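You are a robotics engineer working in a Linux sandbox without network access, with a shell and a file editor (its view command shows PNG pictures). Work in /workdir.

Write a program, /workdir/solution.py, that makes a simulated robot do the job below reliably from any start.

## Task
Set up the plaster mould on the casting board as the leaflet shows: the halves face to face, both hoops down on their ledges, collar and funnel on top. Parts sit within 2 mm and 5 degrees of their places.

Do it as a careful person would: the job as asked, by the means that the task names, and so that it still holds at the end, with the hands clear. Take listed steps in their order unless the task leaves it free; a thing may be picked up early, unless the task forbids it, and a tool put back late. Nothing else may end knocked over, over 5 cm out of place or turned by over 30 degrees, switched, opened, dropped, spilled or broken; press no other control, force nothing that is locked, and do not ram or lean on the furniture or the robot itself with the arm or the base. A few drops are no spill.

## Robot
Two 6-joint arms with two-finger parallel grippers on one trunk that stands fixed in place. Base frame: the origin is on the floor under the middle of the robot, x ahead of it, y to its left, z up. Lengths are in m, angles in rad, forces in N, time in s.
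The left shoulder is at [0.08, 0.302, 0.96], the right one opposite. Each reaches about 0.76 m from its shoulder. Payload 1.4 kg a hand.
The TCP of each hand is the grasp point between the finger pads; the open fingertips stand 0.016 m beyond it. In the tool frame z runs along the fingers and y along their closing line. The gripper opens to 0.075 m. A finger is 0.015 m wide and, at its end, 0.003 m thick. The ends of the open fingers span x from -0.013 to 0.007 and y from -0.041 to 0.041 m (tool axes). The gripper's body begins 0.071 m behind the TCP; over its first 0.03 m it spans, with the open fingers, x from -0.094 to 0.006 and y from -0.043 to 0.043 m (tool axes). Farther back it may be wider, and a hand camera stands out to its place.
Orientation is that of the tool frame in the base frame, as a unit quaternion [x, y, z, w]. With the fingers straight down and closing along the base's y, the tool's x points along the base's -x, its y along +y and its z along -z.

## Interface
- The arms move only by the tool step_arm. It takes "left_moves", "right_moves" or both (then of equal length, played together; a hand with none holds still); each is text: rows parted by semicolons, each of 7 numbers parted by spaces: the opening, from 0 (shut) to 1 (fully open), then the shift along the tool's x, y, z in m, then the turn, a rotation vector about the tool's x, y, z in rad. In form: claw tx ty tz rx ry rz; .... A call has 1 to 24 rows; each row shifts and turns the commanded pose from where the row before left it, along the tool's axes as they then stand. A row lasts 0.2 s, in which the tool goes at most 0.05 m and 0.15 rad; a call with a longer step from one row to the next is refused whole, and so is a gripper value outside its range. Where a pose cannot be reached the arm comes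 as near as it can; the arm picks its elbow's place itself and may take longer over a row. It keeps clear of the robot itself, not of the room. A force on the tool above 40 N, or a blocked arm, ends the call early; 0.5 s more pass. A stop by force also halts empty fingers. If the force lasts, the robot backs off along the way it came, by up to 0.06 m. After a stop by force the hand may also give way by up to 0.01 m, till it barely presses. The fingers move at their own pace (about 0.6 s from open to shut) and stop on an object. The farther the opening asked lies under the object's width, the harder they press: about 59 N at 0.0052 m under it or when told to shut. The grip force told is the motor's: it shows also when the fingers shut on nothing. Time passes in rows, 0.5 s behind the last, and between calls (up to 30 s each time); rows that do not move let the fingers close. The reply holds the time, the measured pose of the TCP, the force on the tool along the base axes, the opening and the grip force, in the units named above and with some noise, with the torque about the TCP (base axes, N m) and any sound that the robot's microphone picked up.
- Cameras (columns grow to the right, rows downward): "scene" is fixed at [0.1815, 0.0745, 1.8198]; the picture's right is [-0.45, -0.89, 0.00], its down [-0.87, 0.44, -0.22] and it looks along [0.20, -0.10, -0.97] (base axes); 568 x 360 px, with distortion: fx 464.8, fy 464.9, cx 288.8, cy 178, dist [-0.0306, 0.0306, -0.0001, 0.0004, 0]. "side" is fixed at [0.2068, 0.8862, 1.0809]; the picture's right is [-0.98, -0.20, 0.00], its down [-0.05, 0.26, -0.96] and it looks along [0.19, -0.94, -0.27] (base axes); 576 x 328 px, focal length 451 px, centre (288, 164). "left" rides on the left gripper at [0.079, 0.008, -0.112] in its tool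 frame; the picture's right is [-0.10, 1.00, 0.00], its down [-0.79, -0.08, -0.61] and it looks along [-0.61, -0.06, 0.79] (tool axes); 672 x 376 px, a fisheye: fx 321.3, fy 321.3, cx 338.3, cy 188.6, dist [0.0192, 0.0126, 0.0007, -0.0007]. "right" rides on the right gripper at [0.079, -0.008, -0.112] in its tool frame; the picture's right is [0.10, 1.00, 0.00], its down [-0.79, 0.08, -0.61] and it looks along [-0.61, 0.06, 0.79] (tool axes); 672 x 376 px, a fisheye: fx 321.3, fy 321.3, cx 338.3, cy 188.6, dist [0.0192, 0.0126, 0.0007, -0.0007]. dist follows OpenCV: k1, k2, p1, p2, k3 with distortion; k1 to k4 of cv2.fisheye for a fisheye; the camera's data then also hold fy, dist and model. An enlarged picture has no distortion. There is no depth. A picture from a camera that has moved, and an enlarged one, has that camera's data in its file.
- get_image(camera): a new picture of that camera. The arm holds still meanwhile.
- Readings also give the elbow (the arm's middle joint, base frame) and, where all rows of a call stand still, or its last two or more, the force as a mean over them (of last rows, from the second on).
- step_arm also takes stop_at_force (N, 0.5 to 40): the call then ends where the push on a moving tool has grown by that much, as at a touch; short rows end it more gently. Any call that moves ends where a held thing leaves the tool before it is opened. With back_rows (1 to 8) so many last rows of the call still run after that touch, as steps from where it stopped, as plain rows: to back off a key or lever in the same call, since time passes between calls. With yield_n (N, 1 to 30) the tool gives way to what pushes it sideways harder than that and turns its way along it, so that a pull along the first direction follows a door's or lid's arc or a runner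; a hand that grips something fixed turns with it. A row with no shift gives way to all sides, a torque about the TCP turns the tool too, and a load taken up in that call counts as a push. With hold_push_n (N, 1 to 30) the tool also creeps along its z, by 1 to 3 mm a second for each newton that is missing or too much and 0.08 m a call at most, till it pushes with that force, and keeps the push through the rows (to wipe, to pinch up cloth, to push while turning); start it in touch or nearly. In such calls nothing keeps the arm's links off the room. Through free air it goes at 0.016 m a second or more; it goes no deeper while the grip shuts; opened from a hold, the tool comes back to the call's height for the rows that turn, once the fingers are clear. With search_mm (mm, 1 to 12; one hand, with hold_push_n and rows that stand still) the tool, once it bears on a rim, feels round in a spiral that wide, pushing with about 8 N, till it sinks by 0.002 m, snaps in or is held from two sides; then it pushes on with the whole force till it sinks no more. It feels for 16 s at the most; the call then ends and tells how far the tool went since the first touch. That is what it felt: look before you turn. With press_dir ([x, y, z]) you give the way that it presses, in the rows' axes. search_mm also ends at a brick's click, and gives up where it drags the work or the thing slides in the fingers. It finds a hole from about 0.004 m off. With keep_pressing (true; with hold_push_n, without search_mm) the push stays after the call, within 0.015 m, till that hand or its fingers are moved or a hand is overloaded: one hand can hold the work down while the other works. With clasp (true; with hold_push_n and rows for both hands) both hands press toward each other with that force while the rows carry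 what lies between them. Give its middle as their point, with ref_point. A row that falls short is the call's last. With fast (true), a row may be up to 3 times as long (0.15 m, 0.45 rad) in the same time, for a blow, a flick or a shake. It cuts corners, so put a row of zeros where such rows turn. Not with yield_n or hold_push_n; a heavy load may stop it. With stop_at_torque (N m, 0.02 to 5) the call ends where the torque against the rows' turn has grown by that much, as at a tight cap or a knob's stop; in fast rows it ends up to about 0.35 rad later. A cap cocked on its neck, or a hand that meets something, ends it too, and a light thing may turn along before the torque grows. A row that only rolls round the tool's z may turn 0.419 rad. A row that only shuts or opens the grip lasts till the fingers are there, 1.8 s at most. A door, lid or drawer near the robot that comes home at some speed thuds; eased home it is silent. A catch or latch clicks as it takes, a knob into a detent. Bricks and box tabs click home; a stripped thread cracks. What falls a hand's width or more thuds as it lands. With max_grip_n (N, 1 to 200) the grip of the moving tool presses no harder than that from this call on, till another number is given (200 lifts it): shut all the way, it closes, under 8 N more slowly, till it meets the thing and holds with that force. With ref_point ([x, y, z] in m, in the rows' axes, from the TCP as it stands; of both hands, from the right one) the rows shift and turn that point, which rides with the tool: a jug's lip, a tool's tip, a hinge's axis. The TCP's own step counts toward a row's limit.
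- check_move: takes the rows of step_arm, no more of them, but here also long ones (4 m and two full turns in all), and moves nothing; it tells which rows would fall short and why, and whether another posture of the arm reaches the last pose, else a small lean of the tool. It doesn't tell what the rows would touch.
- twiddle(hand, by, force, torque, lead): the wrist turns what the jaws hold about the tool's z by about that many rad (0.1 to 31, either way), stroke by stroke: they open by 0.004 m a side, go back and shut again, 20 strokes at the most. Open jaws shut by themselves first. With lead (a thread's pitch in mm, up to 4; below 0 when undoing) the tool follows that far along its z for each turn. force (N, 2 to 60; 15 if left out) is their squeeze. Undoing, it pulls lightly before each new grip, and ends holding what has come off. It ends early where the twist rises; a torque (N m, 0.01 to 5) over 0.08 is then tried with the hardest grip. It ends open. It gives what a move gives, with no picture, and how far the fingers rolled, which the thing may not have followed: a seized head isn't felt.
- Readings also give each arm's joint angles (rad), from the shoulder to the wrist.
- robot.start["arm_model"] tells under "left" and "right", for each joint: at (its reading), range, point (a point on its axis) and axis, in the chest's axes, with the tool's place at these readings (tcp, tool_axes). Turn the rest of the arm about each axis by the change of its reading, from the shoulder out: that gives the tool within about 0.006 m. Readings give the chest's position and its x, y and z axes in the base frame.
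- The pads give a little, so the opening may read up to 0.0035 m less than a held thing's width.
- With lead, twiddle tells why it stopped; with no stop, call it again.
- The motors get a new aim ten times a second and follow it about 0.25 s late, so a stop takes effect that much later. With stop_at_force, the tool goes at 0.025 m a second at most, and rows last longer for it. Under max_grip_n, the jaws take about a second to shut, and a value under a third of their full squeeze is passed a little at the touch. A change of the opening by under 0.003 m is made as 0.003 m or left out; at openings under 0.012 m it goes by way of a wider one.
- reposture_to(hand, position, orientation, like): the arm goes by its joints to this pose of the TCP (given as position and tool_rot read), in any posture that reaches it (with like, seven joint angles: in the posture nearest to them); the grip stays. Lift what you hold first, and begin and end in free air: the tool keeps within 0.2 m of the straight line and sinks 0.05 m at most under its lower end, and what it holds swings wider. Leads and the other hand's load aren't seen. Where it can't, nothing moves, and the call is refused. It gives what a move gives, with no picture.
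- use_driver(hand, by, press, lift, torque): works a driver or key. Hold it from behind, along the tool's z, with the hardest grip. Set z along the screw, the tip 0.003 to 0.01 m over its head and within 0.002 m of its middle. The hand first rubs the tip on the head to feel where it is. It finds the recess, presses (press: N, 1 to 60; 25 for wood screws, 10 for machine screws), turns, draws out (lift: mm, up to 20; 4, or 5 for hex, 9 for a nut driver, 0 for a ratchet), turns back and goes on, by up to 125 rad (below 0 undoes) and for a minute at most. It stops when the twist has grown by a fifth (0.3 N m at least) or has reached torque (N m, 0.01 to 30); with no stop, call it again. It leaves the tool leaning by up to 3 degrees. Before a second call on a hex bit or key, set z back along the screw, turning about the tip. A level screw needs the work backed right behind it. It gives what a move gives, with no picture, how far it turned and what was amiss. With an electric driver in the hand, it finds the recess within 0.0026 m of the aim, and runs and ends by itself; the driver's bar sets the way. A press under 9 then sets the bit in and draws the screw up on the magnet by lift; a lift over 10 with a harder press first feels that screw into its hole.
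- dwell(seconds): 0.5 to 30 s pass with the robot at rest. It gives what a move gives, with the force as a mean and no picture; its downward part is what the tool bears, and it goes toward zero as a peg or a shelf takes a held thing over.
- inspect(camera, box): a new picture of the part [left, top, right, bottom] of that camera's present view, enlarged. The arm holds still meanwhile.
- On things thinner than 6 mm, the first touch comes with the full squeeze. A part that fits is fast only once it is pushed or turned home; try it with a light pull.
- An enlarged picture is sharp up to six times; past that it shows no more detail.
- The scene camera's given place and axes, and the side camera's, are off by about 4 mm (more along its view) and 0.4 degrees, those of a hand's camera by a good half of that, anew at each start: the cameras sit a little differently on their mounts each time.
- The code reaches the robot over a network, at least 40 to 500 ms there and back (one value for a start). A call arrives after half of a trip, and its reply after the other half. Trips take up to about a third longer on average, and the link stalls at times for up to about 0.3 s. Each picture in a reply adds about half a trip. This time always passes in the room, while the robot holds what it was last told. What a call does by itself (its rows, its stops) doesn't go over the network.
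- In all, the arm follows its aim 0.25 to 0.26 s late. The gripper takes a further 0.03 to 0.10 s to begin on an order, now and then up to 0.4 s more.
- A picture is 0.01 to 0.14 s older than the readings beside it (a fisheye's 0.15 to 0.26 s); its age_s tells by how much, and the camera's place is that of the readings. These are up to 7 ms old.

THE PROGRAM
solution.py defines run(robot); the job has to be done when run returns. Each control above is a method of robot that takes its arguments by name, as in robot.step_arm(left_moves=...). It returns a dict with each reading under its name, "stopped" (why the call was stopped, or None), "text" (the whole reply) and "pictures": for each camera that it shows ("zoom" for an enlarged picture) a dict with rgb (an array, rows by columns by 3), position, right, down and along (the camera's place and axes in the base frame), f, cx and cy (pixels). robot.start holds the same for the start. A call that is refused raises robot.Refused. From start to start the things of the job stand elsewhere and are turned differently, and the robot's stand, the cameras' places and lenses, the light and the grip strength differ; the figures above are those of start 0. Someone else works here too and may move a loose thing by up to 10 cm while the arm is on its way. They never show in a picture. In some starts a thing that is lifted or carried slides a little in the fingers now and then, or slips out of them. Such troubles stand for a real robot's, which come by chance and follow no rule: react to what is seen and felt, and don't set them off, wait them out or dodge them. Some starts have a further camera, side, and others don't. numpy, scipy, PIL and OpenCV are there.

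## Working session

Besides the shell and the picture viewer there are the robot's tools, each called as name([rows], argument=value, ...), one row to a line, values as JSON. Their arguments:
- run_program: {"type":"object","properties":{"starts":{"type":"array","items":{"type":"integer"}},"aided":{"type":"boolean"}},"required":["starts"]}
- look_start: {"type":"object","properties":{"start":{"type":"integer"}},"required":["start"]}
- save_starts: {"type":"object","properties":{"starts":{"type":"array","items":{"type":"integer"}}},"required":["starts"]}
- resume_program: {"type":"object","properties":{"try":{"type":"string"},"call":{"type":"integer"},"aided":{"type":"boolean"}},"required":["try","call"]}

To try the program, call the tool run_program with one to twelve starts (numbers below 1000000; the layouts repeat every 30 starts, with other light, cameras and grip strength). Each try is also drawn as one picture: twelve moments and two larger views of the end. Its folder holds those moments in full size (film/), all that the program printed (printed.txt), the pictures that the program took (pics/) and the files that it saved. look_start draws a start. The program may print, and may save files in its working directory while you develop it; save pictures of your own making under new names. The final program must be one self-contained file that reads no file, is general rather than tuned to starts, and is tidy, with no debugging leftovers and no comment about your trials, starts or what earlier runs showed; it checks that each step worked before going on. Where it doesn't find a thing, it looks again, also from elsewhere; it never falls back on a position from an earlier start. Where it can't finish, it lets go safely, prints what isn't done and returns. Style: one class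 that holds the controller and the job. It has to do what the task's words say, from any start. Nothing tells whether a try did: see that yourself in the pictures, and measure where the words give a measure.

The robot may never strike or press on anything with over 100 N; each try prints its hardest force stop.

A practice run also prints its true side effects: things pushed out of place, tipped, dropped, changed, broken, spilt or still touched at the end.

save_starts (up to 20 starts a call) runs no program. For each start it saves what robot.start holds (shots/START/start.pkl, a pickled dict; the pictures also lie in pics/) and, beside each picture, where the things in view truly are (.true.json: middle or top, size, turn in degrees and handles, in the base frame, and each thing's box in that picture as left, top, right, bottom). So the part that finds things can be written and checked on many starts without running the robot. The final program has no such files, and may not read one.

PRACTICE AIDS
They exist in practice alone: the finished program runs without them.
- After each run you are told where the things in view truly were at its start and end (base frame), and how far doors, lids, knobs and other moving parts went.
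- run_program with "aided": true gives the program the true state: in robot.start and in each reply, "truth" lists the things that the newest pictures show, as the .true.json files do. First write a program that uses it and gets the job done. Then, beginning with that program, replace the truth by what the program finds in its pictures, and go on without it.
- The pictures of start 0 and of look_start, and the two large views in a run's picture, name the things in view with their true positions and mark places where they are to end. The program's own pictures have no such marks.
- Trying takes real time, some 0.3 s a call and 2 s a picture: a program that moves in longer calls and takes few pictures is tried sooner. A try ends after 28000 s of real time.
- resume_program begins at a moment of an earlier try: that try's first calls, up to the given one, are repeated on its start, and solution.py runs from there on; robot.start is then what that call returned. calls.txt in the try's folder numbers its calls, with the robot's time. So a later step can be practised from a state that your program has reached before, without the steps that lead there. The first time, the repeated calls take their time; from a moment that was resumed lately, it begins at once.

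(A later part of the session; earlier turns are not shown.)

View /tmp/a.png

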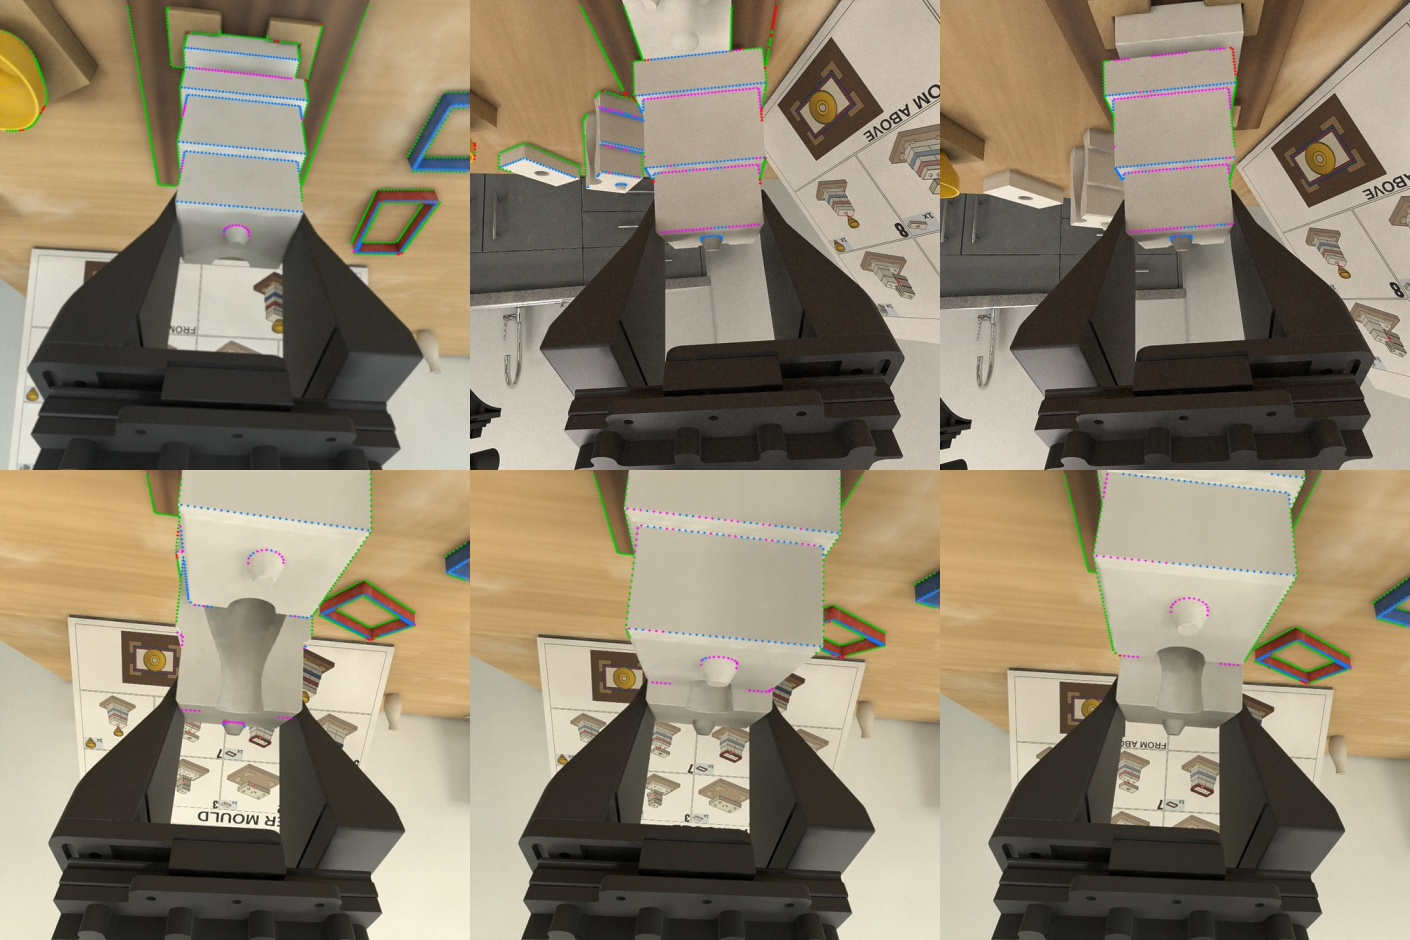

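```bash
cd /workdir && wc -l src/*.py && cat src/a_base.py && cat src/e_arm.py
```

```text
   75 src/a_base.py
   13 src/b_paints.py
  116 src/c2_search.py
  296 src/c_vision.py
   59 src/d_shapes.py
  155 src/e_arm.py
  109 src/f_kit.py
  251 src/g_motion.py
  239 src/h_sight.py
  115 src/i_plan.py
  195 src/j_job.py
  147 src/z_debug.py
 1770 total
"""Sets up the plaster mould on its casting board: foot, both halves, blue hoop, red hoop, collar, funnel."""
from itertools import product
from types import SimpleNamespace as Record

import cv2
import numpy as np
from scipy.spatial.transform import Rotation

MM = 0.001
DEG = np.pi / 180
TABLE = 0.75
UP = np.array([0.0, 0.0, 1.0])


# ---------------------------------------------------------------- poses

def turn(axis, angle):
    """Rotation matrices about a coordinate axis (0, 1 or 2), for one angle or an array of them."""
    angle = np.asarray(angle, float)
    i, j = (axis + 1) % 3, (axis + 2) % 3
    out = np.zeros(angle.shape + (3, 3))
    out[..., axis, axis] = 1
    out[..., i, i] = out[..., j, j] = np.cos(angle)
    out[..., j, i] = np.sin(angle)
    out[..., i, j] = -np.sin(angle)
    return out


def pose(place=(0, 0, 0), axes=np.eye(3)):
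    place, axes = np.asarray(place, float), np.asarray(axes, float)
    out = np.zeros(np.broadcast_shapes(place.shape[:-1], axes.shape[:-2]) + (4, 4))
    out[..., :3, :3], out[..., :3, 3], out[..., 3, 3] = axes, place, 1
    return out


def inverse(frame):
    return np.linalg.inv(frame)


def carry(frame, points):
    """Points given in a frame, expressed in that frame's parent."""
    return points @ np.swapaxes(frame[..., :3, :3], -1, -2) + frame[..., None, :3, 3]


def shifted(frame, by):
    out = frame.copy()
    out[..., :3, 3] += by
    return out


def nudged(frame, step):
    """A frame shifted by step[:3] and turned about its own origin by step[3:], both along the parent's axes."""
    return pose(frame[:3, 3] + step[:3], Rotation.from_rotvec(step[3:]).as_matrix() @ frame[:3, :3])


def gap(start, end):
    """The step that nudges one frame onto another."""
    return np.r_[end[:3, 3] - start[:3, 3], Rotation.from_matrix(end[:3, :3] @ start[:3, :3].T).as_rotvec()]


def size(vector):
    return float(np.linalg.norm(vector))


def heading(frame):
    return float(np.arctan2(frame[1, 0], frame[0, 0]))


def tilt(frame):
    return float(np.arccos(np.clip(frame[2, 2], -1, 1)))


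def levelled(frame, height):
    return pose([*frame[:2, 3], height], turn(2, heading(frame)))



# ---------------------------------------------------------------- the arms

SIDES = {"left": 1.0, "right": -1.0}
UPPER_ARM, FOREARM, WRIST, TCP = 0.264, (0.245, 0.0, 0.06), 0.074, (-0.044, 0.0, -0.1663)
JOINT_AXES = (2, 1, 1, 1, 0, 2)
LOWEST = np.array([-2.583, -1.536, 0.48, -1.536, 0.035, -2.059])
HIGHEST = np.array([3.019, 2.059, 3.054, 1.536, 3.107, 2.059])
PARKED = np.array([-0.9, 0.0, 1.45, 1.45, 1.57, 0.0])
LINK_WEIGHTS = ((1, 14.4, (0, 0, 0.132)), (2, 9.6, (0.12, 0, 0.05)), (3, 4.6, (0.01, 0, -0.055)), (5, 9.8, (-0.01, 0, -0.05)))
FRICTION, FRICTION_PER_TORQUE = np.array([3.3, 4.0, 1.5, 7.0, 5.0, 5.3]) * 1e-3, np.array([0, 1.1, 1.5, 0, 0, 0]) * 1e-3
SCATTER = np.array([1.0, 3.5, 5.0, 3.5, 2.5, 2.0]) * 1e-3
DROOP = np.array([0, 8, 8, 0, 0, 0]) * 1e-3
READING_SPREAD = np.array([0.12 * MM] * 3 + [0.6e-3] * 3)
PLAY = np.array([3.0, 0.7, 0.5, 0.5, 0.6, 0.6]) * 1e-3
FULL_OPENING = 75 * MM

# What the pictures teach about an arm, six numbers each: joint offsets, sag per torque, play, a passing joint error,
# a nudge of the arm's base and one of the camera on its mount.
OFFSETS, SAG, BACKLASH, PASSING, BASE, MOUNT = (slice(6 * i, 6 * i + 6) for i in range(6))
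ARM_MEAN = np.r_[np.zeros(6), np.array([0, 1, 2, 6, 3, 0]) * 1e-3, PLAY, np.zeros(18)]
ARM_SPREAD = np.r_[np.array([1, 1.3, 1.3, 2.5, 2.5, 2.5]) * DEG, np.array([0, 1.5, 3, 5, 4, 0]) * 1e-3, 0.4 * PLAY,
                   np.array([1.5, 1.5, 1.5, 2, 2, 2]) * 1e-3, [2.5 * MM] * 3, [0.4 * DEG] * 3, [2.5 * MM] * 3, [0.25 * DEG] * 3]


def joint_signs(hand):
    return np.array([-SIDES[hand], 1, 1, 1, SIDES[hand], SIDES[hand]])


def shoulder(hand):
    return np.array([0.06, 0.3 * SIDES[hand], 0.96])


def links(hand, joints):
    """The frames of an arm's six links and of its tool, for one set of joint angles or an array of them."""
    angles = (np.asarray(joints) - np.array([0, 0, 1, 1, 1, 0]) * np.pi / 2) * joint_signs(hand)
    places = (shoulder(hand), (0.02, 0, 0), (0, 0, UPPER_ARM), FOREARM, (0, 0, -WRIST), (0, 0, 0))
    frames = [np.eye(4)]
    for i, (place, axis) in enumerate(zip(places, JOINT_AXES)):
        frames.append(frames[-1] @ pose(place, turn(axis, angles[..., i])))
    return frames[1:] + [frames[-1] @ pose(TCP, np.diag([-1.0, 1, -1]))]


def forward(hand, joints):
    return links(hand, joints)[-1]


def backward(hand, tool):
    """The joint angles for tool poses; where one is out of reach the elbow comes out straight."""
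    x, z = -tool[..., :3, 0], tool[..., :3, 2]
    wrist = tool[..., :3, 3] - TCP[0] * x + TCP[2] * z - shoulder(hand)
    swing = np.arctan2(wrist[..., 1], wrist[..., 0])
    x, z, wrist = (np.einsum("...ji,...j->i...", turn(2, swing), v) for v in (x, z, wrist))
    aside, pitch = np.arcsin(np.clip(z[1], -1, 1)), np.arctan2(-z[0], -z[2])
    out, up = wrist[0] - 0.02 + WRIST * np.sin(pitch), wrist[2] + WRIST * np.cos(pitch)
    forearm = size(FOREARM)
    bend = np.arccos(np.clip((out ** 2 + up ** 2 - UPPER_ARM ** 2 - forearm ** 2) / (2 * UPPER_ARM * forearm), -1, 1))
    lift = np.arctan2(out, up) - np.arctan2(forearm * np.sin(bend), UPPER_ARM + forearm * np.cos(bend))
    elbow = bend + np.arctan2(FOREARM[2], FOREARM[0])
    ahead, above = np.cos(pitch) * x[0] - np.sin(pitch) * x[2], np.sin(pitch) * x[0] + np.cos(pitch) * x[2]
    roll = np.arctan2(np.cos(aside) * x[1] + np.sin(aside) * above, ahead)
    angles = np.stack([swing, lift, elbow, pitch + np.pi - lift - elbow, aside, roll], -1)
    return angles * joint_signs(hand) + np.array([0, 0, 0, 0, np.pi / 2, 0])


def jacobian(hand, joints):
    """The nudge of the tool for each joint's turn, and the torque of gravity on each joint."""
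    frames = links(hand, joints)
    axes = np.array([f[:3, axis] for f, axis in zip(frames, JOINT_AXES)]) * joint_signs(hand)[:, None]
    origins = np.array([f[:3, 3] for f in frames[:6]])
    torques = sum(-weight * np.cross(axes, carry(frames[link], np.array([centre])) - origins)[:, 2] * (np.arange(6) <= link)
                  for link, weight, centre in LINK_WEIGHTS)
    return np.r_[np.cross(axes, frames[6][:3, 3] - origins).T, axes.T], torques


def displaced(hand, joints, by):
    """Joint angles that shift the tool by about that much, giving up its orientation first where the reach ends."""
    goal, weights = shifted(forward(hand, joints), by), np.array([1, 1, 1, 0.08, 0.08, 0.08])
    for _ in range(8):
        rates, miss = jacobian(hand, joints)[0] * weights[:, None], gap(forward(hand, joints), goal) * weights
        stiffness = np.where(np.minimum(joints - LOWEST, HIGHEST - joints) < 0.061, 0.1, 3e-4)
        step = np.linalg.solve(rates.T @ rates + np.diag(stiffness), rates.T @ miss)
        joints = np.clip(joints + np.clip(step, -0.3, 0.3), LOWEST + 0.06, HIGHEST - 0.06)
    return joints


def lever(offset):
    """How a nudge of a body shows at a point that lies this far from its origin."""
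    out = np.eye(6)
    out[:3, 3:] = np.cross(offset, np.eye(3))
    return out


def in_parent(frame):
    """Turns nudges along a frame's axes into nudges along its parent's."""
    return np.kron(np.eye(2), frame[:3, :3])


# ---------------------------------------------------------------- the hand (mm, tool frame)

# Sections of a finger from its tip back: z, the span along x, thickness.
FINGER = ((15.3, -6.3, 5.2, 3), (5, -12.8, 6.2, 4.8), (-10, -23.3, 6.2, 7.3), (-42, -46.8, 6.2, 19.5), (-62, -94, 6.2, 25))


def hand_shape(width, traced):
    """The hand as its camera sees it: either with edges to be traced, or a little larger, as a mask."""
    paint, grow = ("finger", 0) if traced else ("unknown", 1)
    solids = [box("unknown", -96, 10, -70, 70, -105, -61, edged=False)]
    for side in (1, -1):
        rings = [ring(x0 - grow, x1 + grow, *sorted(side * (width / MM / 2 + y) for y in (-grow / 2, thick + grow)), z + grow)
                 for z, x0, x1, thick in FINGER]
        solids += [solid(paint, *rings[i:i + 2], edged=traced and i < 3) for i in range(4)]
    form = shape(solids)
    front = form.points[:, 2] > -38 * MM
    form.points, form.tangents = form.points[front], form.tangents[front]
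    return form


def hand_spheres():
    """Spheres that cover the shut hand, and the side to which each moves as it opens."""
    depths, *profile = np.array(((16, -7.5, 7.5, 3),) + FINGER[1:])[::-1].T
    spheres = []
    for z in (16, 11, 6, 1, -5, -12, -20, -30, -42, -52, -62):
        x0, x1, thick = (np.interp(z, depths, values) for values in profile)
        for x in np.linspace(x0, max(x1, 7.5), int((x1 - x0) / (5 if z > -10 else 11)) + 2):
            spheres += [(x, side * y, z, 0, side) for side in (1, -1) for y in (0, thick)]
    spheres += [(x, y, -80, 11, 0) for x in np.linspace(-86, -2, 7) for y in np.linspace(-42, 42, 7)]
    spheres += [(-44, 0, -120, 32, 0), (-85, 0, -110, 20, 0), (-44, 0, -240, 50, 0), (88, 0, -124, 23, 0)]
    spheres += [(x, 0, -124, 9, 0) for x in (0, 18, 36, 54)]
    spheres += [(*point, 35, 0) for point in circle(-44, 0, 55, -170, 8)]
    spheres = np.array(spheres, float)
    return Record(centres=spheres[:, :3] * MM, radii=spheres[:, 3] * MM, sides=spheres[:, 4])


HAND = hand_spheres()


def hand_points(width):
    return HAND.centres + np.multiply.outer(width, np.outer(HAND.sides, [0, 0.5, 0]))


def clearance(points, radii, bodies, enough=40 * MM):
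    """For each set of spheres, the least gap to any of the bodies, up to a gap that is enough."""
    flat = points.reshape(-1, 3)
    radii = np.broadcast_to(radii, points.shape[:-1]).ravel()
    gaps = np.full(len(flat), float(enough))
    lows, highs = (np.ascontiguousarray(flat.T + sign * (radii + enough)) for sign in (-1, 1))
    for body in bodies:
        corners = carry(body.pose, body.shape.corners)
        near = np.flatnonzero(((lows < corners.max(0)[:, None]) & (highs > corners.min(0)[:, None])).all(0))
        local = (flat[near] - body.pose[:3, 3]) @ body.pose[:3, :3]
        faces = np.min([(part.normals @ local.T - part.offsets[:, None]).max(0) for part in body.shape.solids], axis=0)
        gaps[near] = np.minimum(gaps[near], faces - radii[near])
    return gaps.reshape(points.shape[:-1]).min(-1)
```

```bash
cd /workdir && cat src/f_kit.py src/g_motion.py
```

```text
# ---------------------------------------------------------------- how the parts are held and where they go

PAD_DEPTH = 8 * MM
SKEWS = np.array([-20, -14, -7, 7, 14, 20]) * DEG
ALONG = (-37, -29, -20, -10, 0, 10, 20, 29, 37)


def pinches(width, offsets, heights, yaws=(0, np.pi), skews=(0,), frame=np.eye(4), cost=0.0):
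    """Grips across the y of a frame within a part, at all leans about the closing line (lengths in mm).

    taking and holding are the tool's poses in the part's frame before and after the pads have squared it up.
    """
    choices = np.meshgrid(offsets, heights, np.arange(-30, 61, 6) * DEG, yaws, skews)
    offset, height, lean, yaw, skew = (choice.ravel() for choice in choices)
    axes = turn(2, yaw) @ turn(1, -lean) @ np.diag([-1.0, 1, -1])
    pads = np.c_[offset, np.zeros(len(offset)), height] * MM
    taking, holding = (frame @ pose(pads - PAD_DEPTH * a[:, :, 2], a) for a in (turn(2, skew) @ axes, axes))
    return Record(taking=taking, holding=holding, width=np.full(len(pads), width * MM),
                  opening=np.minimum(FULL_OPENING, (width + 22) * MM + np.abs(skew) * 0.04),
                  cost=cost + ((offset - np.median(offsets)) / 25) ** 2 + (height - min(heights)) / 12 + (skew / (4 * DEG)) ** 2)


def joined(*families):
    return Record(**{name: np.concatenate([vars(family)[name] for family in families]) for name in vars(families[0])})


def some(grips, index):
    return Record(**{name: values[index] for name, values in vars(grips).items()})


def crosswise(x):
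    return pose([x * MM, 0, 0], turn(2, np.pi / 2))


def block_grips(width, offsets):
    return joined(pinches(width, offsets, (11, 14, 17)), pinches(width, offsets[::2], (15,), skews=SKEWS, cost=8))


def hoop_grips(length, width):
    ends = [pinches(2.85, (-12, 0, 12), (12, 14.5), frame=crosswise(side * (length - 2.85) / 2), cost=4) for side in (1, -1)]
    return joined(pinches(width, ALONG, (11, 13, 15)), *ends)


def clear_of_itself(form, grips):
    """Those grips for which the hand comes down round the part and shuts on it with the pads alone."""
    part, sweep = [Record(shape=form, pose=np.eye(4))], pose(np.outer((0, 0.01, 0.025), UP)) @ grips.taking[:, None]
    opened = clearance(carry(sweep, hand_points(grips.opening)[:, None]), HAND.radii, part, 3 * MM).min(1)
    shut = clearance(carry(grips.holding, hand_points(grips.width + 5 * MM)), HAND.radii, part, 3 * MM)
    return some(grips, np.minimum(opened, shut) > 2.4 * MM)


def kind_of_part(name, paint, period, weight=0.0, entry=0, rise=0, seat=(0, 0, 0), grips=None, rest=0):
    """period: the turn after which it looks the same; weight in N; seat: its place on what bears it; entry: the height
    over its seat at which it engages; rise: the height from which it is lowered; rest: its height over the table (mm)."""
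    return name, Record(paint=paint, period=period, weight=weight, entry=entry * MM, rise=rise * MM, seat=np.array(seat) * MM,
                        grips=grips and clear_of_itself(SHAPES[name], grips), rest=rest * MM)


KIT = dict([
    kind_of_part("board", "board", np.pi),
    kind_of_part("foot", "plaster", np.pi, 1.8, 6, 32, (0, 0, 20.7), block_grips(58, ALONG)),
    kind_of_part("half", "plaster", 2 * np.pi, 2.4, 6, 40, (24, 0, 20),
                 joined(pinches(45.8, (-13, -8, -3, 2, 7), (63, 66, 69)),
                        pinches(41.9, (-16, 16), (63, 66, 69), frame=crosswise(-3.05), cost=5))),
    kind_of_part("blue", "blue", np.pi, 0.2, 34, 78, (0, 0, 17.8), hoop_grips(97, 59)),
    kind_of_part("red", "red", np.pi, 0.2, 28, 46, (0, 0, 52), hoop_grips(91, 53)),
    kind_of_part("collar", "plaster", np.pi, 1.2, 6, 30, (0, 0, 80), block_grips(46, ALONG[1:-1])),
    kind_of_part("funnel", "yellow", 15 * DEG, 0.2, 14, 32, (0, 0, 6), pinches(51.8, (0,), (42,), np.arange(24) * 15 * DEG), 7)])
STEPS = ("foot", "half", "half", "blue", "red", "collar", "funnel")
SEARCH_ORDER = ((("board",), 0.55), (("yellow",), 0.42), (("blue",), 0.55), (("red",), 0.55), (("plaster", "unknown"), 0.6))
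SEEN = 0.45
WORK_MIDDLE = np.array([0.43, 0.07])
HAND_VIEW = (150, 0, 526, 376)
LOOKOUTS = [np.array([swing, 0.1, 1.75, 1.25, 1.57, 0.0]) for swing in (0.0, 0.55, 1.1)]
RELAY_COST = 10.0
MOST_MOVES, MOST_SETBACKS = 70, 14
SQUEEZE = 35.0
HOVER = 55 * MM
PICTURE_NOISE = np.array([0.15 * MM] * 3 + [0.12 * DEG] * 3)
MISS_WEIGHTS = np.array([1, 1, 0.4, 0.04, 0.04, 0.045])
JOINT_SETS = np.array(list(product((0, 1), repeat=6)))
TABLE_LEVEL = Record(shape=shape([box("table", 100, 1500, -1500, 1500, -100, 0, edged=False)]), pose=pose(TABLE * UP))
TRUNK = Record(shape=SHAPES["trunk"], pose=np.eye(4))
ROUTE_CHOICES = sorted(product((0, 0.07, 0.1, 0.13, 0.16, 0.2, 0.24, 0.3), (0, 0.1, 0.22)), key=sum)


def among(thing, things):
    return any(thing is other for other in things)


def on_table(across, angle):
    return np.array([across, across, 0, 0, 0, angle])


def in_air(across, angle):
    return np.repeat([across, angle], 3)


def in_pads(along, angle):
    return np.array([along, 0, along, 0, angle, 0])


def between_pads(in_hand, holding):
    """A part's pose in the hand once the pads have centred it and turned its sides flat against them."""
    pads = carry(holding, PAD_DEPTH * UP[None])[0]
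    squared = nudged(in_hand @ pose(pads), np.r_[np.zeros(3), np.cross(in_hand[:3, :3] @ holding[:3, 1], [0, 1, 0])])
    return shifted(squared, [0, -squared[1, 3], 0]) @ pose(-pads)


class MouldJob:
    """Controller and job. One Kalman filter holds both arms' errors and every part's pose, in the scene camera's
    idea of the base frame. A step that fails raises RuntimeError; the job then draws back, looks and plans anew."""

    def __init__(self, robot):
        self.robot = robot
        self.reply = robot.start
        self.things = [Record(kind=kind, shape=SHAPES[kind], slot=slice(6 * i, 6 * i + 6), pose=None, arm=None,
                              mounted=False, placed=False, relayed=False, alarms=0, count=0, support=0.0)
                       for i, kind in enumerate(("board", "holder") + STEPS)]
        self.board, self.holder = self.things[:2]
        self.table, self.easel, self.clutter, self.surveyed = None, None, [], False
        self.arms = []
        for i, hand in enumerate(SIDES):
            first, read = 6 * len(self.things) + len(ARM_MEAN) * i, self.reading(hand)
            self.arms.append(Record(hand=hand, slot=slice(first, first + len(ARM_MEAN)), model=ARM_MEAN.copy(), mount=None,
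                                    read=read, aim=read, slack=np.zeros(6), drag=np.ones(6), parked=False,
                                    width=self.reply[hand + "_grip_width"], opening=FULL_OPENING, thing=None, grip=None))
        self.covariance = np.diag(np.r_[np.zeros(6 * len(self.things)), ARM_SPREAD, ARM_SPREAD] ** 2)
        shared = np.zeros((len(self.covariance), 6))
        for arm in self.arms:
            shared[arm.slot][BASE] = lever(shoulder(arm.hand) - [*WORK_MIDDLE, TABLE]) * [7 * MM, 7 * MM, 3 * MM, 0, 0, 0.5 * DEG]
        self.covariance += shared @ shared.T

    # ------------------------------------------------------------ where the arms are

    def reading(self, hand):
        """The joint angles as read, sharpened by the reading of the tool's pose."""
        joints = np.delete(self.reply[hand + "_joint angles"], 2)
        tool = pose(self.reply[hand + "_position"], Rotation.from_quat(self.reply[hand + "_tool_rot"]).as_matrix())
        rates, miss = jacobian(hand, joints)[0] / READING_SPREAD[:, None], gap(forward(hand, joints), tool) / READING_SPREAD
        return joints + np.linalg.solve(rates.T @ rates + np.eye(6) / 0.6e-3 ** 2, rates.T @ miss)

    def error_terms(self, arm, read, slack):
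        """The matrix that turns an arm's first 24 model numbers into true minus read joint angles."""
        return np.hstack([np.eye(6), np.diag(jacobian(arm.hand, read)[1]), -np.diag(slack), np.eye(6)])

    def error(self, arm, read, slack):
        return self.error_terms(arm, read, slack) @ arm.model[:BASE.start]

    def joints(self, arm):
        return arm.read + self.error(arm, arm.read, arm.slack)

    def base(self, arm):
        return nudged(pose(shoulder(arm.hand)), arm.model[BASE]) @ pose(-shoulder(arm.hand))

    def tool(self, arm, joints=None):
        return self.base(arm) @ forward(arm.hand, self.joints(arm) if joints is None else joints)

    def joints_for(self, arm, tool):
        return backward(arm.hand, inverse(self.base(arm)) @ tool)

    def margin(self, arm, joints):
        """How far true joint angles keep the motors from the ends of their range."""
        read = joints - self.error(arm, arm.read, np.zeros(6))
        return np.minimum(np.minimum(read, joints) - LOWEST, HIGHEST - read).min(-1)

    def tool_rates(self, arm):
        """The tool's nudge for a change of the filter's state."""
        rates = np.zeros((6, len(self.covariance)))
        own = rates[:, arm.slot]
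        own[:, :BASE.start] = jacobian(arm.hand, self.joints(arm))[0] @ self.error_terms(arm, arm.read, arm.slack)
        own[:, BASE] = lever(self.tool(arm)[:3, 3] - shoulder(arm.hand))
        return rates

    def doubt(self, arm):
        """The standard deviation of the tool's place relative to the board."""
        rates = self.tool_rates(arm)[:3]
        rates[:, self.board.slot] = -np.eye(6)[:3]
        return float(np.sqrt(np.trace(rates @ self.covariance @ rates.T)))

    # ------------------------------------------------------------ moving

    def take_readings(self, reply):
        self.reply = reply
        for arm in self.arms:
            if arm.hand + "_position" not in reply:
                continue
            read = self.reading(arm.hand)
            moved, arm.read, arm.width = read - arm.read, read, reply[arm.hand + "_grip_width"]
            arm.slack = np.clip(arm.slack + moved / np.maximum(PLAY, 1.5e-3), -1, 1)
            kept, passing = np.exp(-size(moved) / 0.8), np.arange(arm.slot.start, arm.slot.stop)[PASSING]
            arm.model[PASSING] *= kept
            self.covariance[passing] *= kept
            self.covariance[:, passing] *= kept
            self.covariance[passing, passing] += (1 - kept ** 2) * ARM_SPREAD[PASSING] ** 2
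            if arm.thing:
                arm.thing.pose = self.tool(arm) @ arm.thing.in_hand

    def holds(self, arm):
        """Whether the opening fits the grip."""
        return max(arm.grip.width - 4.5 * MM, 0.3 * arm.grip.width) < arm.width < arm.grip.width + 2.5 * MM

    def play(self, arm, aims):
        """Sends commanded joint angles as rows, in as many calls as it takes."""
        rows, last = [], arm.aim
        for aim in aims:
            step = gap(forward(arm.hand, last), forward(arm.hand, aim))
            count = int(max(size(step[:3]) / 0.045, size(step[3:]) / 0.135)) + 1
            rows += list(np.linspace(last, aim, count + 1)[1:])
            last = aim
        for batch in np.array_split(rows, (len(rows) + 23) // 24):
            frames = forward(arm.hand, np.r_[[arm.aim], batch])
            steps = [gap(np.eye(4), step) for step in inverse(frames[:-1]) @ frames[1:]]
            text = "; ".join(" ".join(f"{value:.7f}" for value in (arm.opening / FULL_OPENING, *step)) for step in steps)
            try:
                self.take_readings(self.robot.step_arm(**{arm.hand + "_moves": text}, max_grip_n=SQUEEZE))
            except self.robot.Refused as refusal:
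                raise RuntimeError(f"a move was refused: {refusal}") from refusal
            arm.aim, arm.parked = batch[-1], False
            if self.reply["stopped"] or np.abs(arm.aim - arm.read).max() > 0.15:
                arm.aim = arm.read
                raise RuntimeError(f"the {arm.hand} arm stopped short: {self.reply['stopped']}")
            if arm.thing and not self.holds(arm):
                raise RuntimeError(f"the {arm.thing.kind} slipped")

    def drive(self, arm, path, free=True):
        """Follows true joint angles, one set a row, leading each joint by its friction and play in the way it turns.

        After a move through free air, what the joints still lack corrects the idea of the commanded pose.
        """
        goal, way, slack, aims = self.joints(arm), np.zeros(6), arm.slack, []
        start, weight = goal, KIT[arm.thing.kind].weight if arm.thing else 0.0
        for joints in path:
            moving = np.abs(joints - goal) > 0.5e-3
            way, goal = np.where(moving, np.sign(joints - goal), way), np.where(moving, joints, goal)
            slack = np.where(way != 0, way, slack)
            rates, torques = jacobian(arm.hand, goal)
            friction = FRICTION + FRICTION_PER_TORQUE * np.abs(torques)
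            read = goal - self.error(arm, goal - arm.model[OFFSETS], slack)
            aims.append(read + friction * arm.drag * way + DROOP * weight * rates[2])
        self.play(arm, aims + aims[-1:])
        turned_back = (way * (goal - start) < 0) | (np.ptp(np.r_[[start], path], axis=0) > 0.03)
        arm.slack = np.where(turned_back, slack, arm.slack)
        if free:
            lack = (read - arm.read) * np.abs(way)
            arm.aim = arm.aim - 0.4 * lack
            arm.drag = np.clip(arm.drag + 0.1 * np.clip(lack * way / friction, -1, 1), 0.5, 1.8)

    def glide(self, arm, goal, pace=8 * MM, free=True):
        """Takes the tool along a straight line, at so much a row."""
        start = self.tool(arm)
        step = gap(start, goal)
        count = int(max(size(step[:3]), 0.15 * size(step[3:])) / pace) + 1
        path = self.joints_for(arm, np.array([nudged(start, step * share) for share in np.arange(1, count + 1) / count]))
        if self.margin(arm, path[-1]) < min(0.0, self.margin(arm, self.joints(arm))):
            raise RuntimeError(f"the {arm.hand} arm can't reach that far")
        self.drive(arm, path, free)

    def rise(self, arm, by, pace=8 * MM):
        """Takes the tool straight up, letting it lean where the reach ends."""
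        path, count = [self.joints(arm)], int(by / pace) + 1
        for _ in range(count):
            path.append(displaced(arm.hand, path[-1], by / count * UP))
        self.drive(arm, path[1:])

    def offset(self, arm, goal):
        """The nudge that would take the held part, or else the tool, to where it belongs with the tool at a goal."""
        point = arm.thing.in_hand if arm.thing else np.eye(4)
        return gap(self.tool(arm) @ point, goal @ point)

    def miss(self, arm, goal):
        return size(self.offset(arm, goal) * MISS_WEIGHTS)

    def inch(self, arm, goal, free=True):
        """A short move toward a pose with only those joints that gain more than they scatter; False if there are none."""
        joints, point = self.joints(arm), arm.thing.pose[:3, 3] if arm.thing else self.tool(arm)[:3, 3]
        rates = MISS_WEIGHTS[:, None] * lever(point - self.tool(arm)[:3, 3]) @ jacobian(arm.hand, joints)[0]
        wanted, used = self.offset(arm, goal) * MISS_WEIGHTS, rates * JOINT_SETS[:, None]
        moves = (inverse(np.swapaxes(used, 1, 2) @ used + 2e-5 * np.eye(6)) @ (wanted @ used)[..., None])[..., 0]
        left = ((moves @ rates.T - wanted) ** 2).sum(1) + 0.5 * ((used * SCATTER) ** 2).sum((1, 2))
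        move = moves[left.argmin()]
        if not move.any() or self.margin(arm, joints + move) < min(0.0, self.margin(arm, joints)):
            return False
        self.drive(arm, np.linspace(joints, joints + move, int(size(self.offset(arm, goal)[:3]) / (3 * MM)) + 2)[1:], free)
        return True

    def settle(self, arm, goal, within, tries=3, free=True):
        """Corrects the joints until the tool rests at a pose."""
        for _ in range(tries):
            if self.miss(arm, goal) < within:
                break
            if self.miss(arm, goal) > 5 * MM:
                self.glide(arm, goal, free=free)
            elif not self.inch(arm, goal, free):
                break

    def work_jaws(self, arm, opening):
        arm.opening = opening
        self.play(arm, [arm.aim] * (6 if opening == 0 else 3))

    def spheres(self, arm):
        """Centres (tool frame) and radii that cover the hand and what it holds."""
        if not arm.thing:
            return hand_points(max(arm.opening, arm.width)), HAND.radii
        load = carry(arm.thing.in_hand, np.r_[arm.thing.shape.points[::5], arm.thing.shape.corners[::3]])
        return np.r_[hand_points(arm.width), load], np.r_[HAND.radii, np.zeros(len(load))]

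    def surroundings(self, besides=None):
        """All that stands on the table."""
        return self.clutter + [self.easel] * bool(self.easel) + [thing for thing in self.standing() if thing is not besides]

    def obstacles(self, arm):
        """All that this arm's hand must keep off, the table apart."""
        return self.surroundings() + [TRUNK, Record(shape=SHAPES["hand"], pose=self.tool(self.arms[arm is self.arms[0]]))]

    def standing(self):
        return [thing for thing in self.things if thing.pose is not None and not thing.arm]

    def route(self, arm, goal, floor=0.0):
        """The lowest way through the air, not under a floor, to some joint angles that keeps clear of everything."""
        start, (centres, radii) = self.joints(arm), self.spheres(arm)
        bodies, wanted = self.obstacles(arm) + [TABLE_LEVEL], min(14 * MM + 1.5 * self.doubt(arm), 50 * MM)
        best, best_lack = None, np.inf
        for level, back in ROUTE_CHOICES:
            def raised(joints, inward=0.0):
                place = forward(arm.hand, joints)[:3, 3]
                toward = (shoulder(arm.hand) - place) * [1, 1, 0]
                by = max(TABLE + max(level, floor) - place[2], 0) * UP + toward * min(inward / size(toward), 1 - 0.22 / size(toward))
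                return displaced(arm.hand, joints, by) if by[2] or inward else joints
            ends = raised(start), raised(goal)
            corners = [start, ends[0], raised((ends[0] + ends[1]) / 2, back), ends[1], goal]
            path = [start]
            for a, b in zip(corners, corners[1:]):
                step = gap(forward(arm.hand, a), forward(arm.hand, b))
                count = np.ceil(max(size(step[:3]) / 0.012, np.abs(b - a).max() / 0.04, size(step[3:]) / 0.055))
                path += list(np.linspace(a, b, int(count) + 1)[1:])
            tools = self.tool(arm, np.array(path))
            gaps = clearance(carry(tools, centres), radii, bodies)
            away = [np.linalg.norm(tools[:, :3, 3] - tools[end, :3, 3], axis=1) for end in (0, -1)]
            allowed = np.minimum(wanted, np.minimum(gaps[0] + 0.15 * away[0], gaps[-1] + 0.15 * away[1]) - 2 * MM)
            lack = (allowed - gaps).max()
            if lack < best_lack and gaps.min() > min(gaps[0], gaps[-1], 5 * MM) - 2 * MM:
                best, best_lack = np.array(path), lack
            if best_lack <= 0:
                break
        if best is None:
            raise RuntimeError(f"no free way for the {arm.hand} arm")
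        return best

    def travel(self, arm, goal):
        """Goes to some joint angles; high over the table while it isn't known where everything stands."""
        floor = 0.0 if self.surveyed and not self.lost() else 0.2
        self.drive(arm, self.route(arm, goal, floor)[::-2][::-1])

    def park(self, arm):
        if not arm.parked:
            self.travel(arm, PARKED)
            arm.parked = True
```

```bash
cd /workdir && cat src/h_sight.py
```

```text
    # ------------------------------------------------------------ the filter

    def put(self, thing, frame, spread):
        """Gives a part a pose and a fresh uncertainty, cut loose from the rest of the filter."""
        thing.pose = frame
        if thing.arm:
            thing.in_hand = inverse(self.tool(thing.arm)) @ frame
        self.covariance[thing.slot] = self.covariance[:, thing.slot] = 0
        self.covariance[thing.slot, thing.slot] = np.diag(spread ** 2)

    def loosen(self, things, spread):
        """Allows for these parts having moved as one."""
        motion = np.zeros((len(self.covariance), 6))
        for thing in things:
            arm = thing.in_hand[:3, 3] - PAD_DEPTH * UP if thing.arm else thing.pose[:3, 3] - things[0].pose[:3, 3]
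            motion[thing.slot] = lever(arm) * spread
        self.covariance += motion @ motion.T

    def absorb(self, result):
        gain = self.covariance @ result.rates.T
        step = gain @ result.pull
        self.covariance -= gain @ result.firmness @ gain.T
        self.covariance = (self.covariance + self.covariance.T) / 2
        for arm in self.arms:
            arm.model += step[arm.slot]
        for thing in self.things:
            if thing.arm:
                thing.in_hand = nudged(thing.in_hand, step[thing.slot])
                thing.pose = self.tool(thing.arm) @ thing.in_hand
            elif thing.pose is not None:
                thing.pose = nudged(thing.pose, step[thing.slot])

    def stack(self):
        return [self.board] + [thing for thing in self.things if thing.mounted]

    def lost(self):
        return [thing for thing in self.things if thing.pose is None and not thing.mounted and thing is not self.holder]

    def lose(self, thing):
        """Gives up a part's pose; what is mounted on the board keeps its place on it."""
        for rider in self.stack()[1:] if thing is self.board and thing.pose is not None else []:
            rider.on_board, rider.pose = inverse(thing.pose) @ rider.pose, None
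        thing.pose, thing.mounted, thing.placed = None, False, False

    # ------------------------------------------------------------ measuring with the hands' cameras

    def picture(self, camera, region):
        return make_view(self.robot.inspect(camera=camera, box=[int(edge) for edge in region])["pictures"]["zoom"])

    def eye(self, arm):
        return self.tool(arm) @ nudged(arm.mount, arm.model[MOUNT])

    def scenery(self):
        return [self.table] + [self.easel] * bool(self.easel)

    def match(self, view, arm, subjects):
        """Fits some parts, or else the fingers, in a hand camera's picture, with the filter's uncertainty as the prior."""
        tool, tool_rates = self.tool(arm), self.tool_rates(arm)
        view.pose = self.eye(arm)
        eye_rates = lever(view.pose[:3, 3] - tool[:3, 3]) @ tool_rates
        eye_rates[:, arm.slot][:, MOUNT] = in_parent(tool)
        bodies, rates, free = [Record(shape=hand_shape(arm.width, not subjects), pose=tool)], [eye_rates, tool_rates], [0]
        for thing in subjects + [t for t in self.things if t.pose is not None and not among(t, subjects)]:
            traced = len(bodies) <= len(subjects)
            if traced or thing.arm is arm:
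                free.append(len(bodies))
                rates.append(lever(thing.pose[:3, 3] - tool[:3, 3]) @ tool_rates * (thing.arm is arm))
                rates[-1][:, thing.slot] = in_parent(tool) if thing.arm is arm else np.eye(6)
            bodies.append(Record(shape=thing.shape if traced else untraced(thing.shape), pose=thing.pose))
        rates = np.concatenate(rates)
        prior = rates @ self.covariance @ rates.T + np.diag(np.r_[np.zeros(6), np.tile(PICTURE_NOISE, len(free))] ** 2)
        radius = min(3 * pixel_spread(view, bodies[:len(subjects) + 1], prior), 130)
        radii = (15, 9, 5, 3) if radius > 45 else (9, 5, 3)
        result = fit(view, bodies + self.scenery(), free, prior, radii, coarse=int(radius) * (radius > 9))
        result.rates = rates
        return result

    def measure(self, view, arm, subjects):
        """Feeds the filter with those of the parts that show where they should; notes on each how well it showed."""
        while subjects:
            result = self.match(view, arm, subjects)
            for thing, count, support in zip(subjects, result.counts[1:], result.supports[1:]):
                thing.count, thing.support = count, support * (count >= 15)
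            shown = [thing for thing in subjects if thing.count >= 15]
            if not shown:
                return
            worst = min(shown, key=lambda thing: thing.support)
            if worst.support >= SEEN:
                return self.absorb(result)
            subjects = [thing for thing in shown if thing is not worst]

    def identify(self, view, arm, thing, guesses, spread):
        """Measures a part from that guess at its pose which suits the picture best."""
        def quality(guess):
            self.put(thing, guess, spread)
            result = self.match(view, arm, [thing])
            return result.supports[1] + 0.4 * result.creases[1]

        self.put(thing, max(guesses, key=quality), spread)
        self.measure(view, arm, [thing])

    def measure_load(self, view, arm):
        """Measures the held part, and seeks it more widely if it has slid in the fingers."""
        thing = arm.thing
        self.loosen([thing], in_pads(0.5 * MM, 0.4 * DEG))
        if self.match(view, arm, [thing]).supports[1] > 0.7:
            return self.measure(view, arm, [thing])
        pads = self.tool(arm) @ pose(PAD_DEPTH * UP)
        guesses = [pads @ pose(axes=turn(1, angle * DEG)) @ inverse(pads) @ thing.pose for angle in (0, -10, 10, -20, 20)]
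        self.identify(view, arm, thing, guesses, in_pads(5 * MM, 4 * DEG) + in_air(0.7 * MM, DEG))

    def look(self, arm):
        """Takes a picture with a hand's camera and measures the hand, what it holds and what stands in view."""
        view = self.picture(arm.hand, HAND_VIEW)
        if arm.mount is None:
            arm.mount = inverse(forward(arm.hand, arm.read)) @ view.pose
        if arm.thing:
            self.measure_load(view, arm)
        elif self.covariance.diagonal()[arm.slot][MOUNT].max() > (0.5 * MM) ** 2:
            result = self.match(view, arm, [])
            if result.supports[0] > 0.55:
                self.absorb(result)
        for thing in self.standing():
            self.loosen([thing], on_table(0.1 * MM, 0.08 * DEG))
        self.measure(view, arm, self.standing())
        view.pose = self.eye(arm)
        return view

    def sight(self, arm, subject):
        """Looks, and makes sure that a part, and whatever else is in view, is where it is thought to be."""
        view = self.look(arm)
        if arm.thing and arm.thing.support < SEEN and arm.thing.count >= 15:
            arm.thing.relayed = True
            raise RuntimeError(f"the {arm.thing.kind} doesn't show in the fingers as it should")
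        gone = [t for t in self.standing() if t.count >= 60 and t.support < 0.25 and t.alarms < 2]
        if subject is self.board and all(t.support < SEEN for t in self.stack()) or subject is not self.board and subject.support < SEEN:
            gone = [subject]
        if gone:
            gone[0].alarms += 1
            self.lose(gone[0])
            self.search_by_hand(view, arm)
            raise RuntimeError(f"the {gone[0].kind} isn't where it was")

    # ------------------------------------------------------------ finding things

    def group_of(self, thing):
        """The bodies that go with a part that is sought, in its frame on the table."""
        own = Record(shape=thing.shape, pose=pose(KIT[thing.kind].rest * UP), thing=thing)
        riders = self.stack()[1:] if thing is self.board else []
        return [own] + [Record(shape=rider.shape, pose=rider.on_board, thing=rider) for rider in riders]

    def fit_group(self, view, group, frame, others):
        """Fits bodies that keep their places within one frame, which lies roughly as given on the table."""
        bodies = [Record(shape=body.shape, pose=frame @ body.pose) for body in group]
        motion = np.concatenate([np.zeros((6, 6))] + [lever(b.pose[:3, 3] - frame[:3, 3]) * on_table(6 * MM, 8 * DEG) for b in bodies])
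        noise = np.r_[0, 0, 0.006 * (view.pose[2, 3] - TABLE), np.zeros(3), np.tile(PICTURE_NOISE, len(group))]
        results = [fit(view, bodies + others, list(range(len(bodies))), motion @ motion.T + np.diag(noise ** 2), (12, 7, 4, 3), coarse)
                   for coarse in (0, 28)]
        result = max(results, key=lambda r: r.supports[0])
        fitted = Record(**{**vars(view), "pose": result.eye})
        middle = carry(result.poses[0], group[0].shape.middle[None])[0]
        found = shifted(result.poses[0], on_level(view, [project(fitted, middle)[0]], middle[2])[0] - middle) @ inverse(group[0].pose)
        return Record(frame=levelled(found, frame[2, 3]), group=group, support=result.supports[0], count=result.counts[0],
                      quality=result.supports[0] + 0.4 * result.creases[0],
                      whole=within(view, project(fitted, carry(result.poses[0], group[0].shape.corners))[0]).all())

    def adopt(self, group, frame, doubt):
        for body in group:
            self.put(body.thing, frame @ body.pose, on_table(0.4 * MM, 0.3 * DEG))
        self.loosen([body.thing for body in group], on_table(doubt, 1.5 * DEG))
        if group[0].thing.kind == "funnel":
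            self.holder.pose = frame

    def search(self, view, in_the_way=(), doubt=3 * MM):
        """Looks all over a picture for the parts that are lost."""
        labels, in_the_way = paint_labels(view), list(in_the_way)
        for paints, needed in SEARCH_ORDER:
            while sought := {thing.kind: thing for thing in self.lost() if KIT[thing.kind].paint == paints[0]}:
                known = self.scenery()[1:] + [t for t in self.things if t.pose is not None and t is not self.holder] + in_the_way
                hidden = silhouette(view, known, 2) | ~silhouette(view, [self.table])
                mask = np.isin(labels, [PAINTS.index(paint) for paint in paints]) & ~hidden
                evidence, guesses = np.where(hidden, 0.4, mask).astype(np.float32), []
                for patch in blobs(cv2.morphologyEx(mask.astype(np.uint8), cv2.MORPH_CLOSE, np.ones((5, 5))), 400)[:3]:
                    for thing in sought.values():
                        group, yaws = self.group_of(thing), np.arange(0, KIT[thing.kind].period - DEG, 7.5 * DEG)
                        found = likely_poses(view, evidence, patch, group, group[0].shape.solids[0].paint, yaws)
                        guesses += [(score, frame, group) for score, frame in peaks(found)]
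                guesses = sorted((guess for guess in guesses if guess[0] > 0.4), key=lambda guess: -guess[0])
                fits = [self.fit_group(view, group, frame, known + [self.table]) for _, frame, group in guesses[:10]]
                best = max((f for f in fits if f.support > needed and f.count > 30), key=lambda f: f.quality, default=None)
                if not best or len(in_the_way) > 6:
                    break
                if best.whole or len(self.lost()) == 1:
                    self.adopt(best.group, best.frame, doubt)
                else:
                    in_the_way += [Record(shape=body.shape, pose=best.frame @ body.pose) for body in best.group]

    def search_by_hand(self, view, arm):
        hand = Record(shape=hand_shape(arm.width, False), pose=self.tool(arm))
        self.search(view, [hand], 3 * MM + self.doubt(arm))

    def search_scene(self):
        """Finds everything anew through the scene camera: an overview, then close-ups."""
        whole = self.robot.start["pictures"]["scene"]
        extent = np.array(whole["rgb"].shape[1::-1])
        overview = self.picture("scene", [0, 0, *extent])
        labels = paint_labels(overview)
        self.table, self.easel = find_table(overview, labels), find_easel(overview, labels)
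        if self.table is None:
            raise RuntimeError("the table isn't in view")

        def patches(known, margin):
            found = strange_patches(overview, labels, self.table, self.scenery()[1:] + known, margin)
            found = [(np.linalg.norm(on_level(overview, p)[:, :2] - WORK_MIDDLE, axis=1).min(), p) for p in found]
            return [patch for distance, patch in sorted(found, key=lambda pair: pair[0]) if distance < 0.55]

        for thing in self.things:
            if not thing.arm and not thing.mounted:
                self.lose(thing)
        for patch in patches([], 4):
            if self.lost() and (~silhouette(overview, self.standing(), 4)[patch[:, 1], patch[:, 0]]).sum() >= 45:
                corners = (np.array([patch.min(0), patch.max(0)]) - overview.centre) * whole["f"] / overview.f + [whole["cx"], whole["cy"]]
                half = np.maximum(np.ptp(corners, axis=0) / 2 + 14, 31)
                self.search(self.picture("scene", np.clip([corners.mean(0) - half, corners.mean(0) + half], 0, extent).ravel()))
        self.clutter = [slab("unknown", on_level(overview, patch), 0, CLUTTER_HEIGHT) for patch in patches(self.standing(), 10)]

    def survey(self):
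        """Finds the parts with the arms out of the way; what the scene camera misses is sought with the hands' cameras."""
        for arm in self.arms:
            self.park(arm)
        self.search_scene()
        self.surveyed = True
        for arm in self.arms:
            for lookout in LOOKOUTS:
                if self.lost() and not arm.thing:
                    self.travel(arm, lookout)
                    self.search_by_hand(self.look(arm), arm)
            self.park(arm)
```

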